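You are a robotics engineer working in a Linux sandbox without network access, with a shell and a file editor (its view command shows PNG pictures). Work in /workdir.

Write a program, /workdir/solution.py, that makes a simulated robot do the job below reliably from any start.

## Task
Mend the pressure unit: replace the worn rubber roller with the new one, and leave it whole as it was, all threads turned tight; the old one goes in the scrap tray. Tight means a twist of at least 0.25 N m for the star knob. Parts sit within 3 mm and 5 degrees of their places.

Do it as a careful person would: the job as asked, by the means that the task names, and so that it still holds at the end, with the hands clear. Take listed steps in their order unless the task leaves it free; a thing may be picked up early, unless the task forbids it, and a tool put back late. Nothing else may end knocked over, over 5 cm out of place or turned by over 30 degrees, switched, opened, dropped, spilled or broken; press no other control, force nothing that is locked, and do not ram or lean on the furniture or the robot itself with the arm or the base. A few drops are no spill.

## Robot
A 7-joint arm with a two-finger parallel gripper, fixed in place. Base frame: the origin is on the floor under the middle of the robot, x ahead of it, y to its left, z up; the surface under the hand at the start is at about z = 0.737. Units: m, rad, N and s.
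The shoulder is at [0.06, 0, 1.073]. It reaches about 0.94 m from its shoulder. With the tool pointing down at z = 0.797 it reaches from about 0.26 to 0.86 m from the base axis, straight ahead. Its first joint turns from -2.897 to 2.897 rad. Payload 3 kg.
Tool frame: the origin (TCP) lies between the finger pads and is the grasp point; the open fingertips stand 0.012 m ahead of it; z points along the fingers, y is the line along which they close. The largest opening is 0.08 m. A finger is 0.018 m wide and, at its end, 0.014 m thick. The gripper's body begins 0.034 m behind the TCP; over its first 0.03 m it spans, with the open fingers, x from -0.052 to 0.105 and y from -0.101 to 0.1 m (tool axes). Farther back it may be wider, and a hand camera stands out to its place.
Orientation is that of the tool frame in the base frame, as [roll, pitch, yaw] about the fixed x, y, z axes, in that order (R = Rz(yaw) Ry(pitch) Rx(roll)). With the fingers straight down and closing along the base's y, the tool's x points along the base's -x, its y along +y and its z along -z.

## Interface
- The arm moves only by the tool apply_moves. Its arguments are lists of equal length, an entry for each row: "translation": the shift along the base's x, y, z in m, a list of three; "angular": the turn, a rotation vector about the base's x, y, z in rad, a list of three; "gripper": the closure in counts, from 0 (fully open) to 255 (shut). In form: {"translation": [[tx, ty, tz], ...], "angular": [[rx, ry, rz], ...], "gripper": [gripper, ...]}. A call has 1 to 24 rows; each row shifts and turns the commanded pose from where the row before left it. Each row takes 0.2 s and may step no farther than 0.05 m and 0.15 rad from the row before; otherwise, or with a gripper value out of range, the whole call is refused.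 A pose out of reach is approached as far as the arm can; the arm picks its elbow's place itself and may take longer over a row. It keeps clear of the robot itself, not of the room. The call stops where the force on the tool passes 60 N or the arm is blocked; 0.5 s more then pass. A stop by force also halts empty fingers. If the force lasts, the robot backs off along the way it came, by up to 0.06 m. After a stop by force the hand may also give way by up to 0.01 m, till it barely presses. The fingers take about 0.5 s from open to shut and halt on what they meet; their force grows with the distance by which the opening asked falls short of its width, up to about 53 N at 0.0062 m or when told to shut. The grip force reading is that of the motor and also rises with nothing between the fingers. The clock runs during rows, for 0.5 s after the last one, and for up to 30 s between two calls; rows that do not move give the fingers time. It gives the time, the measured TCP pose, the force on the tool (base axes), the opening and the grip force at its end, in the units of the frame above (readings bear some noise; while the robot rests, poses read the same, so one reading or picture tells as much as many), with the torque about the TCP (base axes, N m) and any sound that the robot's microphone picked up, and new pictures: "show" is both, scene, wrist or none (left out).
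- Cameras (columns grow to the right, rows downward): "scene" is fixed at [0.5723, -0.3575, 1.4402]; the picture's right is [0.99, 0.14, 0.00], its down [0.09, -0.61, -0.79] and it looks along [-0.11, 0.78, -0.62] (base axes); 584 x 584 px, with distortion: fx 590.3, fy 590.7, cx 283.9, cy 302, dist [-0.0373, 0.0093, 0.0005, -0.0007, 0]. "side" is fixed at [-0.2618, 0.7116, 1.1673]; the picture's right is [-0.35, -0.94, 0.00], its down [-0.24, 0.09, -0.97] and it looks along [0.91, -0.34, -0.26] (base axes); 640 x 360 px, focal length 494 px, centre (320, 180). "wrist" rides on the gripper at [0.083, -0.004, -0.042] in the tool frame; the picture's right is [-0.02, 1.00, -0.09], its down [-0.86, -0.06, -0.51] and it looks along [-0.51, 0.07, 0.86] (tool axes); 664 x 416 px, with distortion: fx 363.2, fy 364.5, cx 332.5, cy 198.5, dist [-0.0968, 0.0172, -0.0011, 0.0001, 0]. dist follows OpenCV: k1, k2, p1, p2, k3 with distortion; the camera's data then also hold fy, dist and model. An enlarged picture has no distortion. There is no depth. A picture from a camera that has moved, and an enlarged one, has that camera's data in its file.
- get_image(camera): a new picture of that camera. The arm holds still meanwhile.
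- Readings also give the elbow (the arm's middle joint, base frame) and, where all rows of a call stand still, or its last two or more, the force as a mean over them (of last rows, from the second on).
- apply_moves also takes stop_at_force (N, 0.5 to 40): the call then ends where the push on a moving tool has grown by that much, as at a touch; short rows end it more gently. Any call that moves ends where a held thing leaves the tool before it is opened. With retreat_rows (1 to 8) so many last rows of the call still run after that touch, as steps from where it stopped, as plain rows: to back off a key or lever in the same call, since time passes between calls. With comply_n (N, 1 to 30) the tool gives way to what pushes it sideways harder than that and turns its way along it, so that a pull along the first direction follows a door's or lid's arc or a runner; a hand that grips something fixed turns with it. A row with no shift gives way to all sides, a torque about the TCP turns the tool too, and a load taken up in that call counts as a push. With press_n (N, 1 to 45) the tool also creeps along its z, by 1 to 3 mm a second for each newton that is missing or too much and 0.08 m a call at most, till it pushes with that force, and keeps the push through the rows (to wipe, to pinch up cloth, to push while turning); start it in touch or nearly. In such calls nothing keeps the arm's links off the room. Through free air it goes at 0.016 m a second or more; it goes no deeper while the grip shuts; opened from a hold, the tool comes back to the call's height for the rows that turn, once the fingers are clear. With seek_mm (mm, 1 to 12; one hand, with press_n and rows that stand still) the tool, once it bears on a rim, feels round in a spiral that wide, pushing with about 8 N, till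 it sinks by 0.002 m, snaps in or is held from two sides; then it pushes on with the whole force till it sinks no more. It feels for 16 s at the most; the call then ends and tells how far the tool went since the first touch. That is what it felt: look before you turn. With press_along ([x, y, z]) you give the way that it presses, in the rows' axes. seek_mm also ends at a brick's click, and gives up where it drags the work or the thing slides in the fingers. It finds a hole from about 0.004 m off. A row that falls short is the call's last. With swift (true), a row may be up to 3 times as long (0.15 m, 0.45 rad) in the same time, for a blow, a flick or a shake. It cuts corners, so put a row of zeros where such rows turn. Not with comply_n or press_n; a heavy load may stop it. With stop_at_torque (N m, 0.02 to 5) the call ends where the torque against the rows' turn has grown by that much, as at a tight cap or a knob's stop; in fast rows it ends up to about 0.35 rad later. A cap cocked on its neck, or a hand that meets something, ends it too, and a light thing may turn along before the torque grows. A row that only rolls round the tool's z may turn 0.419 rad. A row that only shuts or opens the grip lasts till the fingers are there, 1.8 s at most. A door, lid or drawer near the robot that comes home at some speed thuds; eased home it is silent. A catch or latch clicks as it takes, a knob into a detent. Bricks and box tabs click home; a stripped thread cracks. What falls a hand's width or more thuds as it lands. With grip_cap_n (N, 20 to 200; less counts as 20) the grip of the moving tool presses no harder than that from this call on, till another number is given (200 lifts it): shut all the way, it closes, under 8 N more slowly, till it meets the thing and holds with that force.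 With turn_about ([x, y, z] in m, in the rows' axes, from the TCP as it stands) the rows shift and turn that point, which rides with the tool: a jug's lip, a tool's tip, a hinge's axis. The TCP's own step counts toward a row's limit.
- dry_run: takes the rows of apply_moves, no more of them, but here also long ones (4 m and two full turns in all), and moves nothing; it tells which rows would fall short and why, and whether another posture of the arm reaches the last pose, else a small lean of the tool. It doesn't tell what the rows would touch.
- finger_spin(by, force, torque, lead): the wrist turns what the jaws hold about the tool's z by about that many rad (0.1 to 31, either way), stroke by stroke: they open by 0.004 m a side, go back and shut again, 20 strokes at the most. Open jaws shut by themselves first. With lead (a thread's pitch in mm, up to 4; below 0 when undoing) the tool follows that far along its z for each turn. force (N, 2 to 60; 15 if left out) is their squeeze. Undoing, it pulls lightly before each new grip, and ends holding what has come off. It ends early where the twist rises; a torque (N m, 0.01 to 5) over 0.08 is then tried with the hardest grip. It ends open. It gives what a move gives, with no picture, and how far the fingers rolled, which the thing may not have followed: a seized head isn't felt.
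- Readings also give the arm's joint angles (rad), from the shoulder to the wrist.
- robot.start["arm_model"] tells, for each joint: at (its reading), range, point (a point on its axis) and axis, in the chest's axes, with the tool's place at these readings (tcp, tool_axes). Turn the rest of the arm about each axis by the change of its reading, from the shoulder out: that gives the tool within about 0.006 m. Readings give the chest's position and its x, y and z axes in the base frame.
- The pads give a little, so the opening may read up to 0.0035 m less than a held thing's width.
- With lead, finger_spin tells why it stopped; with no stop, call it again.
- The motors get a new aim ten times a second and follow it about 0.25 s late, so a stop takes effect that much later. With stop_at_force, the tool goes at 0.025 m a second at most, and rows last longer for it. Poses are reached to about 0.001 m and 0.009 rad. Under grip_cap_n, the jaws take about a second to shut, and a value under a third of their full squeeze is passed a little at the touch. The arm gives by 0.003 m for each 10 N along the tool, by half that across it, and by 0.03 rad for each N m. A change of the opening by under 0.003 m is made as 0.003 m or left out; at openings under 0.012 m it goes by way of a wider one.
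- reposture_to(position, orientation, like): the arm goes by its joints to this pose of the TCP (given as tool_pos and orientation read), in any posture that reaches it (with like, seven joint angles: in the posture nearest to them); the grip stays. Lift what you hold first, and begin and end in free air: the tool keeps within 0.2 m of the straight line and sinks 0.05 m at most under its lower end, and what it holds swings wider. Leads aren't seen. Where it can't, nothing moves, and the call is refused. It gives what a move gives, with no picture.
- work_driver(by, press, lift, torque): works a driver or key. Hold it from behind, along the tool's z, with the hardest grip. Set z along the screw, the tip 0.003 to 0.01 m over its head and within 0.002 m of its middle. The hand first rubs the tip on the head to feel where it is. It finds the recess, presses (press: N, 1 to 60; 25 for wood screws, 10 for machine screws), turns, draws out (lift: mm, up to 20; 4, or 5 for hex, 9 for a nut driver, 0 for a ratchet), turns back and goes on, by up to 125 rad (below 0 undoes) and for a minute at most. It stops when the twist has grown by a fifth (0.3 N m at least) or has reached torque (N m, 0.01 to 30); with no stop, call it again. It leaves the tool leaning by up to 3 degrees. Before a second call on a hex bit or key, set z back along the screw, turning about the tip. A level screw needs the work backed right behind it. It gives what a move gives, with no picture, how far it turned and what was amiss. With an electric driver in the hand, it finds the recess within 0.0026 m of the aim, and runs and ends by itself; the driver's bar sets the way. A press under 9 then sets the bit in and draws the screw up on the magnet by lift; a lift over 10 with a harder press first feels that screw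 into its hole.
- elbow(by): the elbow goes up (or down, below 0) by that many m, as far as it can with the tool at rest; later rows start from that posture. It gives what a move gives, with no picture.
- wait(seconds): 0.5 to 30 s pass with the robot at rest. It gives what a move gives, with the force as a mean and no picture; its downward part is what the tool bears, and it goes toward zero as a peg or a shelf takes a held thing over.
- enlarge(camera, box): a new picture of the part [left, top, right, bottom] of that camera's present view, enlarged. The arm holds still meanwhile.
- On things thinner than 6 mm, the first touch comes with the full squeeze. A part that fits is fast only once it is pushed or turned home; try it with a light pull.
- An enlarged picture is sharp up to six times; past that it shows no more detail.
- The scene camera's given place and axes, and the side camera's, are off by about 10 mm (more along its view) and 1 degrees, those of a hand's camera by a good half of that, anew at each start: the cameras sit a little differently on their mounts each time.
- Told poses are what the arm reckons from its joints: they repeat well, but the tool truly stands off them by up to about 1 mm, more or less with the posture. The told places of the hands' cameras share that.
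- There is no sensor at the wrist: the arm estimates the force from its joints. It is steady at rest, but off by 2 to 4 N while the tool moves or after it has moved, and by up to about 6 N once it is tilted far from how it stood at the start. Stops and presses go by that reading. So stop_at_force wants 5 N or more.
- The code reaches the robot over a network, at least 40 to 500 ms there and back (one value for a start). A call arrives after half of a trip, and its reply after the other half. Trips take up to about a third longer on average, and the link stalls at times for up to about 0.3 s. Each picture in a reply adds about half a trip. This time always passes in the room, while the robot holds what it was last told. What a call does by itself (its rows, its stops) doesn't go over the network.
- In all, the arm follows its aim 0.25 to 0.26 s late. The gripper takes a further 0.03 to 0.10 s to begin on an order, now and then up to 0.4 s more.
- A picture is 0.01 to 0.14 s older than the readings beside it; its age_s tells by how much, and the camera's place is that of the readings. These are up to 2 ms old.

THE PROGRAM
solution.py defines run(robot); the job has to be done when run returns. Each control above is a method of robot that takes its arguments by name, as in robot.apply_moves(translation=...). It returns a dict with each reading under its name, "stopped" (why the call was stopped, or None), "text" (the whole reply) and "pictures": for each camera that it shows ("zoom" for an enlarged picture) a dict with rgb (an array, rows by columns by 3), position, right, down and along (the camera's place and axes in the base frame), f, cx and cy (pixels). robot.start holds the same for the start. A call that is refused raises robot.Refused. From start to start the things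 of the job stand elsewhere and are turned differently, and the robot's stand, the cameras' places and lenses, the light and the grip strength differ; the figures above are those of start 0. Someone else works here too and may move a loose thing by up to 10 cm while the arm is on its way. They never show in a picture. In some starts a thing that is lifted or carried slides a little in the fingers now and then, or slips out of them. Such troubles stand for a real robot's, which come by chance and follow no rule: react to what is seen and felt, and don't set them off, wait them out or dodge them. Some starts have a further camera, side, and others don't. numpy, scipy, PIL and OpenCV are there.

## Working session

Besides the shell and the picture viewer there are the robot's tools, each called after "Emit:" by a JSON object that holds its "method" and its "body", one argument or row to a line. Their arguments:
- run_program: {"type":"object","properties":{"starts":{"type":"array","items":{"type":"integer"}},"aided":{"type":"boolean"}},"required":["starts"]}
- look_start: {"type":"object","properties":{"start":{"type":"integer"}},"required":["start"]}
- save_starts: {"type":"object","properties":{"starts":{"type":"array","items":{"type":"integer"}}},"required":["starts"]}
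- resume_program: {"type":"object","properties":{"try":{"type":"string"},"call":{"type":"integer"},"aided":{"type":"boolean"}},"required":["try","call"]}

Start 0 reads:
clock: 0.0
tool_pos: [0.107, 0.4458, 1.0922]
orientation: [3.142, 0.0, 3.141]
ft_force: [0.0, 0.0, 0.0]
wrist_torque: [-0.01, 0.0, 0.0]
gripper_width: 0.08
grasp_force: 0.1
joint angles: [1.271, -0.321, 0.18, 2.354, 0.063, 1.105, 1.414]
elbow: [0.0389, -0.0171, 1.398]
chest position: [0.0, -0.0, 1.073]
chest axes: [[1.0, 0.0, 0.0], [0.0, 1.0, 0.0], [0.0, 0.0, 1.0]]
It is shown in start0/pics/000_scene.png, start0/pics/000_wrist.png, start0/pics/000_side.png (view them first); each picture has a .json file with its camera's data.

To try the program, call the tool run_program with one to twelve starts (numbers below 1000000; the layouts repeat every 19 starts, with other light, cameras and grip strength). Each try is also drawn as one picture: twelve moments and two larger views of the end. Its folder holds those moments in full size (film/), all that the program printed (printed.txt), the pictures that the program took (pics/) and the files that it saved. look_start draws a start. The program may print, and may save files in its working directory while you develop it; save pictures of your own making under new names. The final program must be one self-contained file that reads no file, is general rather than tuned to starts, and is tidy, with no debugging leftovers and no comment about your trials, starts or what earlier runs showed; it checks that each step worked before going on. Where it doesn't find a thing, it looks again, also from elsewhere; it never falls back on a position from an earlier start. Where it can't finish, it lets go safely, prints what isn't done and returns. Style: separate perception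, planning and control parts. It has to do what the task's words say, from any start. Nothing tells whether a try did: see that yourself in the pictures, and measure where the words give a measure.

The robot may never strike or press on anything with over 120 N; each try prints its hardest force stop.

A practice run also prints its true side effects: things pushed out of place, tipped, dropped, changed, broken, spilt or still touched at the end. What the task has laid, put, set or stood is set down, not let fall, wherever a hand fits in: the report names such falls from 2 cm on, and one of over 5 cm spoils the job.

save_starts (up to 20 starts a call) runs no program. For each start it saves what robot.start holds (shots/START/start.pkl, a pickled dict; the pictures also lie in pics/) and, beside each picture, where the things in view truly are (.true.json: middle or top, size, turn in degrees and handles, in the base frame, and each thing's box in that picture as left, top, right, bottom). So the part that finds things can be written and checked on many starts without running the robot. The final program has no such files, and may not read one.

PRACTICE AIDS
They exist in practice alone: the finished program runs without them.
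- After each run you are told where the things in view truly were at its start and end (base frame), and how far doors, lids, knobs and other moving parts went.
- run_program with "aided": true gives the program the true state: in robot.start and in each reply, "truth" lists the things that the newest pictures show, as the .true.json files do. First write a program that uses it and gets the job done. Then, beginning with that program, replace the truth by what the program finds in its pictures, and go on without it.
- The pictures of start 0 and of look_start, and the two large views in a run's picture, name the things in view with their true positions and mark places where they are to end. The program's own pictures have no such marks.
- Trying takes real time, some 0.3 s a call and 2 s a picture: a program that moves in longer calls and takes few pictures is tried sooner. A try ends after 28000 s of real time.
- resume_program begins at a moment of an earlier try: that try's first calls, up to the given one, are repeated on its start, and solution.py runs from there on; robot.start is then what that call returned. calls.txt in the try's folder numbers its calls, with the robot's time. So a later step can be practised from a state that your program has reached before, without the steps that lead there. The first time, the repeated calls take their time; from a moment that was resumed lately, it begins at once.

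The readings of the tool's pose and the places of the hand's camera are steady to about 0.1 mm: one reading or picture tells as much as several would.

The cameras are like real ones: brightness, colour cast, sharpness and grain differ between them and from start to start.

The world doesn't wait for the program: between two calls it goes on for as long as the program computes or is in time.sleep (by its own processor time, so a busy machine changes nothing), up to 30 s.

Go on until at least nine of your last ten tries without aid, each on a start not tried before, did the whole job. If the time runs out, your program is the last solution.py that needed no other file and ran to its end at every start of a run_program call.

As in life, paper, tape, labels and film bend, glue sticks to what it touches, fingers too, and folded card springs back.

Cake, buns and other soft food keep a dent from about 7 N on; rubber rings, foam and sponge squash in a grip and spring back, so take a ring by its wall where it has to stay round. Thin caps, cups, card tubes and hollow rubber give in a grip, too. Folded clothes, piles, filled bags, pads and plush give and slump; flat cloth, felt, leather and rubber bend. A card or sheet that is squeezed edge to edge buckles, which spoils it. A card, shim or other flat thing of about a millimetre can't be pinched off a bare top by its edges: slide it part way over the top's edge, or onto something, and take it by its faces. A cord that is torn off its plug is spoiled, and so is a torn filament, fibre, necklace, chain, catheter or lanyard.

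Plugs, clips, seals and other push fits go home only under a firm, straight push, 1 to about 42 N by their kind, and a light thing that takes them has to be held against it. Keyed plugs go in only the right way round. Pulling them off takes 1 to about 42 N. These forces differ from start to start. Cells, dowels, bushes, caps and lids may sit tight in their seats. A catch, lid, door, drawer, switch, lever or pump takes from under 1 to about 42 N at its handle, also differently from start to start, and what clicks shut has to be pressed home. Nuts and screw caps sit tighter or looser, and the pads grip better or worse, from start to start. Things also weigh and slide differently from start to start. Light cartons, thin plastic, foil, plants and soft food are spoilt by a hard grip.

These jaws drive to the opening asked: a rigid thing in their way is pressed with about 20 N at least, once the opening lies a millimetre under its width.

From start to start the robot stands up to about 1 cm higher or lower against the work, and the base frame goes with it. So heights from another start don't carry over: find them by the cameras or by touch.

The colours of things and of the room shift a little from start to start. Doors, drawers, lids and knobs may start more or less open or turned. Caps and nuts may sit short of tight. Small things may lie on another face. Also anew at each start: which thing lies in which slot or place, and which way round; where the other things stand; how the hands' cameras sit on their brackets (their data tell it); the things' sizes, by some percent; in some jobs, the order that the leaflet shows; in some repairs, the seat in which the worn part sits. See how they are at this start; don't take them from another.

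```bash
cd /workdir; ls -laR . | head -50; for f in start0/pics/*.json; do echo $f; cat $f; echo; done; nproc; python3 -c "import cv2,scipy,numpy,sys; print(cv2.__version__, scipy.__version__, numpy.__version__, sys.version)"
```

```text
.:
total 16
drwxr-xr-x  4 agent agent 4096 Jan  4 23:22 .
drwxr-xr-x 22 root  root  4096 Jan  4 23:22 ..
drwxr-xr-x  2 agent agent 4096 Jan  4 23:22 pics
drwxr-xr-x  3 agent agent 4096 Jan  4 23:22 start0

./pics:
total 8
drwxr-xr-x 2 agent agent 4096 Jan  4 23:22 .
drwxr-xr-x 4 agent agent 4096 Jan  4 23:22 ..

./start0:
total 12
drwxr-xr-x 3 agent agent 4096 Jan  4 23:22 .
drwxr-xr-x 4 agent agent 4096 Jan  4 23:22 ..
drwxr-xr-x 2 agent agent 4096 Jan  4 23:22 pics

./start0/pics:
total 1044
drwxr-xr-x 2 agent agent   4096 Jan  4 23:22 .
drwxr-xr-x 3 agent agent   4096 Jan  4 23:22 ..
-rw-r--r-- 1 agent agent    277 Jan  1  1970 000_scene.json
-rw-r--r-- 1 agent agent 431673 Jan  1  1970 000_scene.png
-rw-r--r-- 1 agent agent    200 Jan  1  1970 000_side.json
-rw-r--r-- 1 agent agent 303060 Jan  1  1970 000_side.png
-rw-r--r-- 1 agent agent    277 Jan  1  1970 000_wrist.json
-rw-r--r-- 1 agent agent 311072 Jan  1  1970 000_wrist.png
start0/pics/000_scene.json
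{"position": [0.5723, -0.3575, 1.4402], "right": [0.9904, 0.1381, 0.0], "down": [0.0853, -0.6113, -0.7868], "along": [-0.1087, 0.7792, -0.6172], "f": 590.3, "cx": 283.9, "cy": 302.0, "fy": 590.7, "dist": [-0.0373, 0.0093, 0.0005, -0.0007, 0], "model": "radial", "age_s": 0.073}
start0/pics/000_side.json
{"position": [-0.2618, 0.7116, 1.1673], "right": [-0.3511, -0.9363, 0.0], "down": [-0.2398, 0.0899, -0.9667], "along": [0.9051, -0.3394, -0.2561], "f": 494.5, "cx": 320.0, "cy": 180.0, "age_s": 0.047}
start0/pics/000_wrist.json
{"position": [0.0248, 0.4425, 1.1338], "right": [0.0202, 0.9957, 0.0894], "down": [0.8583, -0.0631, 0.5091], "along": [0.5126, 0.0664, -0.8561], "f": 363.2, "cx": 332.5, "cy": 198.5, "fy": 364.5, "dist": [-0.0968, 0.0172, -0.0011, 0.0001, 0], "model": "radial", "age_s": 0.038}
2
4.12.0 1.16.1 2.3.5 3.13.15 (main, Aug  5 2026, 12:25:43) [GCC 15.3.0]
```

View /workdir/start0/pics/000_scene.png

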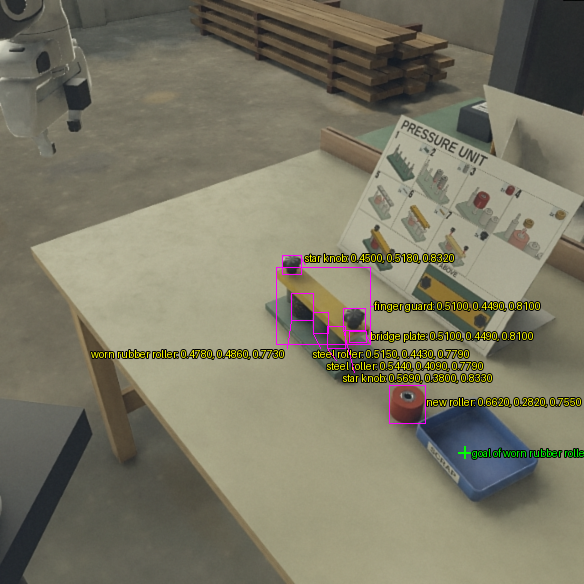

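View /workdir/start0/pics/000_wrist.png

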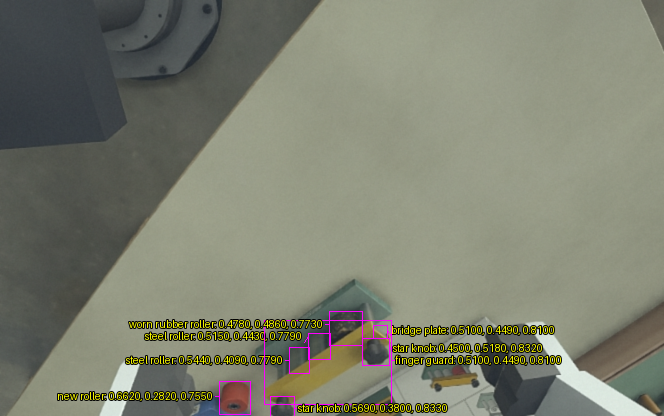

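View /workdir/start0/pics/000_side.png

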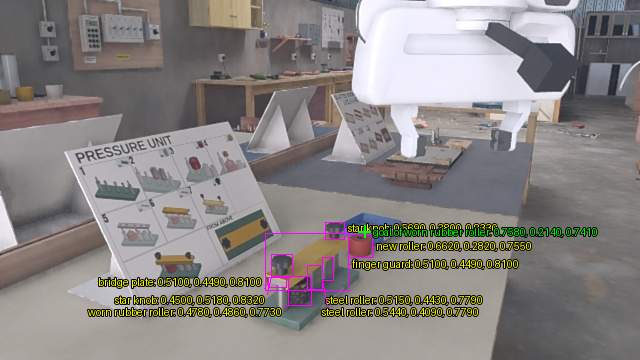

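Emit:
{"method": "save_starts", "body": {
  "starts": [0,1,2,3,4,5,6,7,8,9,10,11,12,13,14,15,16,17,18,19]
}}

```text
shots/0: start.pkl, pics/000_scene.true.json, pics/000_wrist.true.json, pics/000_side.true.json
shots/1: start.pkl, pics/000_scene.true.json, pics/000_wrist.true.json, pics/000_side.true.json
shots/2: start.pkl, pics/000_scene.true.json, pics/000_wrist.true.json, pics/000_side.true.json
shots/3: start.pkl, pics/000_scene.true.json, pics/000_wrist.true.json, pics/000_side.true.json
shots/4: start.pkl, pics/000_scene.true.json, pics/000_wrist.true.json, pics/000_side.true.json
shots/5: start.pkl, pics/000_scene.true.json, pics/000_wrist.true.json, pics/000_side.true.json
shots/6: start.pkl, pics/000_scene.true.json, pics/000_wrist.true.json, pics/000_side.true.json
shots/7: start.pkl, pics/000_scene.true.json, pics/000_wrist.true.json, pics/000_side.true.json
shots/8: start.pkl, pics/000_scene.true.json, pics/000_wrist.true.json, pics/000_side.true.json
shots/9: start.pkl, pics/000_scene.true.json, pics/000_wrist.true.json, pics/000_side.true.json
shots/10: start.pkl, pics/000_scene.true.json, pics/000_wrist.true.json, pics/000_side.true.json
shots/11: start.pkl, pics/000_scene.true.json, pics/000_wrist.true.json, pics/000_side.true.json
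shots/12: start.pkl, pics/000_scene.true.json, pics/000_wrist.true.json, pics/000_side.true.json
shots/13: start.pkl, pics/000_scene.true.json, pics/000_wrist.true.json, pics/000_side.true.json
shots/14: start.pkl, pics/000_scene.true.json, pics/000_wrist.true.json, pics/000_side.true.json
shots/15: start.pkl, pics/000_scene.true.json, pics/000_wrist.true.json, pics/000_side.true.json
shots/16: start.pkl, pics/000_scene.true.json, pics/000_wrist.true.json, pics/000_side.true.json
shots/17: start.pkl, pics/000_scene.true.json, pics/000_wrist.true.json, pics/000_side.true.json
shots/18: start.pkl, pics/000_scene.true.json, pics/000_wrist.true.json, pics/000_side.true.json
shots/19: start.pkl, pics/000_scene.true.json, pics/000_wrist.true.json, pics/000_side.true.json
```

```bash
cd /workdir; ls shots/0 shots/0/pics; cat shots/0/pics/000_scene.true.json; echo; python3 -c "
import pickle
s=pickle.load(open('shots/0/start.pkl','rb'))
for k,v in s.items():
    if k=='pictures':
        for c,p in v.items(): print(c,{a:(b if a!='rgb' else b.shape) for a,b in p.items()})
    else: print(k,v)
"
```

```text
shots/0:
pics
start.pkl

shots/0/pics:
000_scene.json
000_scene.png
000_scene.true.json
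000_side.json
000_side.png
000_side.true.json
000_wrist.json
000_wrist.png
000_wrist.true.json
{"time_s": 0.0, "things": [{"name": "new roller", "centre": [0.662, 0.282, 0.755], "size": [0.05, 0.05, 0.035], "yaw": 33.0, "tilt": 0, "foot_top_z": [0.737, 0.773], "box": [389, 385, 425, 423]}, {"name": "steel roller", "centre": [0.515, 0.443, 0.779], "size": [0.034, 0.034, 0.048], "yaw": -49.0, "tilt": 0, "foot_top_z": [0.755, 0.804], "box": [313, 312, 328, 333]}, {"name": "steel roller", "centre": [0.544, 0.409, 0.779], "size": [0.034, 0.034, 0.048], "yaw": -49.0, "tilt": 0, "foot_top_z": [0.755, 0.804], "box": [327, 326, 345, 348]}, {"name": "bridge plate", "centre": [0.51, 0.449, 0.81], "size": [0.211, 0.034, 0.011], "yaw": -49.0, "tilt": 0, "foot_top_z": [0.804, 0.816], "box": [349, 331, 366, 342]}, {"name": "finger guard", "centre": [0.51, 0.449, 0.81], "size": [0.216, 0.044, 0.017], "yaw": -49.0, "tilt": 0, "foot_top_z": [0.802, 0.818], "box": [276, 267, 370, 344]}, {"name": "star knob", "centre": [0.45, 0.518, 0.832], "size": [0.035, 0.035, 0.027], "yaw": 87.0, "tilt": 0, "foot_top_z": [0.819, 0.846], "box": [282, 255, 301, 274]}, {"name": "star knob", "centre": [0.569, 0.38, 0.833], "size": [0.035, 0.035, 0.027], "yaw": -106.0, "tilt": 0, "foot_top_z": [0.819, 0.846], "box": [343, 308, 365, 330]}, {"name": "worn rubber roller", "centre": [0.478, 0.486, 0.773], "size": [0.05, 0.05, 0.035], "yaw": -49.0, "tilt": 0, "foot_top_z": [0.755, 0.79], "box": [291, 293, 313, 320]}, {"name": "scrap", "top": [0.758, 0.214, 0.741], "size": [0.13, 0.109], "yaw": -55.0}]}
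stopped None
text clock: 0.0
tool_pos: [0.107, 0.4458, 1.0922]
orientation: [3.142, 0.0, 3.141]
ft_force: [0.0, 0.0, 0.0]
wrist_torque: [-0.01, 0.0, 0.0]
gripper_width: 0.08
grasp_force: 0.1
joint angles: [1.271, -0.321, 0.18, 2.354, 0.063, 1.105, 1.414]
elbow: [0.0389, -0.0171, 1.398]
chest position: [0.0, -0.0, 1.073]
chest axes: [[1.0, 0.0, 0.0], [0.0, 1.0, 0.0], [0.0, 0.0, 1.0]]
clock 0.0
tool_pos [0.107, 0.4458, 1.0922]
orientation [3.142, 0.0, 3.141]
ft_force [0.0, 0.0, 0.0]
wrist_torque [-0.01, 0.0, 0.0]
gripper_width 0.08
grasp_force 0.1
joint angles [1.271, -0.321, 0.18, 2.354, 0.063, 1.105, 1.414]
elbow [0.0389, -0.0171, 1.398]
chest position [0.0, -0.0, 1.073]
chest axes [[1.0, 0.0, 0.0], [0.0, 1.0, 0.0], [0.0, 0.0, 1.0]]
scene {'position': array([ 0.5723, -0.3575,  1.4402]), 'right': array([0.9904, 0.1381, 0.    ]), 'down': array([ 0.0853, -0.6113, -0.7868]), 'along': array([-0.1087,  0.7792, -0.6172]), 'f': 590.3, 'cx': 283.9, 'cy': 302.0, 'fy': 590.7, 'dist': array([-0.0373,  0.0093,  0.0005, -0.0007,  0.    ]), 'model': 'radial', 'age_s': 0.073, 'rgb': (584, 584, 3)}
wrist {'position': array([0.0248, 0.4425, 1.1338]), 'right': array([0.0202, 0.9957, 0.0894]), 'down': array([ 0.8583, -0.0631,  0.5091]), 'along': array([ 0.5126,  0.0664, -0.8561]), 'f': 363.2, 'cx': 332.5, 'cy': 198.5, 'fy': 364.5, 'dist': array([-0.0968,  0.0172, -0.0011,  0.0001,  0.    ]), 'model': 'radial', 'age_s': 0.038, 'rgb': (416, 664, 3)}
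side {'position': array([-0.2618,  0.7116,  1.1673]), 'right': array([-0.3511, -0.9363,  0.    ]), 'down': array([-0.2398,  0.0899, -0.9667]), 'along': array([ 0.9051, -0.3394, -0.2561]), 'f': 494.5, 'cx': 320.0, 'cy': 180.0, 'age_s': 0.047, 'rgb': (360, 640, 3)}
arm_model {'at': [1.27112, -0.32062, 0.18064, 2.35445, 0.06336, 1.1041, 1.41389], 'range': [[-2.86234, 2.86234], [-1.72788, 1.72788], [-2.86234, 2.86234], [0.10472, 3.03687], [-2.86234, 2.86234], [-0.57596, 3.12414], [-3.64774, 2.07694]], 'point': [[0.06, 0.0, 0.0], [0.06, 0.0, 0.0], [0.0306, -0.0952, 0.2999], [0.0392, -0.0172, 0.3255], [0.0933, 0.3589, 0.2261], [0.0933, 0.3589, 0.2261], [0.107, 0.4458, 0.1191]], 'axis': [[0.0, 0.0, 1.0], [-0.9555, 0.2951, 0.0], [-0.093, -0.3011, 0.949], [-0.9902, 0.1274, -0.0566], [0.1392, 0.882, -0.4502], [-0.9878, 0.1559, -0.0002], [0.0001, -0.0004, -1.0]], 'slides': [False, False, False, False, False, False, False], 'tcp': [0.107, 0.4458, 0.0191], 'tool_axes': [[-1.0, -0.0003, -0.0001], [-0.0003, 1.0, -0.0004], [0.0001, -0.0004, -1.0]]}
```

```bash
cd /workdir; mkdir -p dev view; python3 -c "
import pickle,numpy as np
from PIL import Image
ims=[]
for i in range(20):
    s=pickle.load(open(f'shots/{i}/start.pkl','rb'))
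    print(i,s['tool_pos'],s['orientation'],list(s['pictures']),s['pictures']['scene']['position'],s['pictures']['scene']['rgb'].shape,s['pictures']['scene']['f'],s['pictures']['wrist']['rgb'].shape,s['pictures']['wrist']['f'])
    ims.append(Image.fromarray(s['pictures']['scene']['rgb']))
for k in range(0,20,6):
    W=Image.new('RGB',(584*3,584*2))
    for j,im in enumerate(ims[k:k+6]): W.paste(im,(584*(j%3),584*(j//3)))
    W.save(f'view/scenes{k}.png')
"
```

```text
0 [0.107, 0.4458, 1.0922] [3.142, 0.0, 3.141] ['scene', 'wrist', 'side'] [ 0.5723 -0.3575  1.4402] (584, 584, 3) 590.3 (416, 664, 3) 363.2
1 [0.4349, 0.2596, 1.0421] [3.141, 0.002, 3.141] ['scene', 'wrist', 'side'] [-0.7369 -0.1092  1.4242] (584, 584, 3) 725.5 (416, 664, 3) 409.1
2 [0.005, 0.3834, 1.0552] [-3.141, 0.0, 3.141] ['scene', 'wrist', 'side'] [0.9987 0.1173 1.8741] (584, 584, 3) 781.5 (416, 664, 3) 334.6
3 [0.0972, 0.3715, 1.0749] [-3.141, 0.0, 3.141] ['scene', 'wrist', 'side'] [-0.3956  0.4539  1.1453] (584, 584, 3) 655.6 (416, 664, 3) 399.8
4 [0.3091, 0.4402, 1.1165] [-3.14, 0.0, -3.141] ['scene', 'wrist', 'side'] [0.8744 0.1296 1.3276] (584, 584, 3) 697.3 (416, 664, 3) 354.9
5 [0.002, 0.4541, 1.0532] [-3.14, 0.002, -3.136] ['scene', 'wrist', 'side'] [1.0984 0.4733 1.0973] (584, 584, 3) 580.0 (416, 664, 3) 367.0
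6 [-0.0897, 0.4144, 1.073] [-3.141, 0.0, 3.141] ['scene', 'wrist', 'side'] [0.7041 0.0027 1.3833] (584, 584, 3) 633.6 (416, 664, 3) 381.5
7 [0.4444, 0.0892, 1.1262] [3.141, 0.0, -3.141] ['scene', 'wrist', 'side'] [ 0.7652 -0.4612  1.0752] (584, 584, 3) 635.7 (416, 664, 3) 325.3
8 [0.179, 0.3412, 1.0184] [-3.14, 0.0, -3.141] ['scene', 'wrist', 'side'] [0.836  0.059  1.4666] (584, 584, 3) 640.8 (416, 664, 3) 384.2
9 [0.3886, 0.4034, 1.0392] [3.141, 0.0, -3.142] ['scene', 'wrist', 'side'] [ 0.7116 -0.2243  1.514 ] (584, 584, 3) 642.2 (416, 664, 3) 391.9
10 [-0.0437, 0.3823, 1.0816] [3.142, 0.0, 3.14] ['scene', 'wrist', 'side'] [ 1.1799 -0.0455  1.5286] (584, 584, 3) 773.7 (416, 664, 3) 337.1
11 [0.0977, -0.4413, 1.0779] [-3.142, 0.0, 3.142] ['scene', 'wrist', 'side'] [0.3031 0.275  1.4265] (584, 584, 3) 558.7 (416, 664, 3) 364.9
12 [-0.0084, 0.449, 1.0666] [3.141, 0.0, 3.142] ['scene', 'wrist', 'side'] [1.1144 0.083  1.6067] (584, 584, 3) 758.5 (416, 664, 3) 318.3
13 [0.3944, 0.3294, 1.0534] [-3.141, 0.0, -3.141] ['scene', 'wrist', 'side'] [-0.1922  0.5033  1.2332] (584, 584, 3) 528.6 (416, 664, 3) 398.1
14 [0.3871, 0.3389, 1.1228] [-3.142, 0.0, -3.142] ['scene', 'wrist', 'side'] [ 1.0805 -0.1224  1.1882] (584, 584, 3) 773.7 (416, 664, 3) 356.9
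15 [0.3099, 0.466, 1.086] [3.141, -0.002, 3.142] ['scene', 'wrist', 'side'] [ 0.8097 -0.6309  1.6891] (584, 584, 3) 797.2 (416, 664, 3) 373.4
16 [-0.0913, 0.4769, 1.0862] [3.138, -0.002, -3.142] ['scene', 'wrist', 'side'] [ 1.1057 -0.2033  2.0293] (584, 584, 3) 766.1 (416, 664, 3) 358.9
17 [0.0002, 0.4035, 1.0644] [3.141, 0.0, -3.141] ['scene', 'wrist', 'side'] [1.2239 0.1579 1.4338] (584, 584, 3) 781.5 (416, 664, 3) 376.1
18 [0.3472, 0.1669, 1.1136] [-3.14, -0.002, -3.142] ['scene', 'wrist', 'side'] [1.091  0.0294 1.7251] (584, 584, 3) 773.7 (416, 664, 3) 324.6
19 [0.2175, 0.3034, 1.0516] [-3.141, 0.0, -3.141] ['scene', 'wrist', 'side'] [ 0.8234 -0.9676  1.8565] (584, 584, 3) 766.1 (416, 664, 3) 363.7
```

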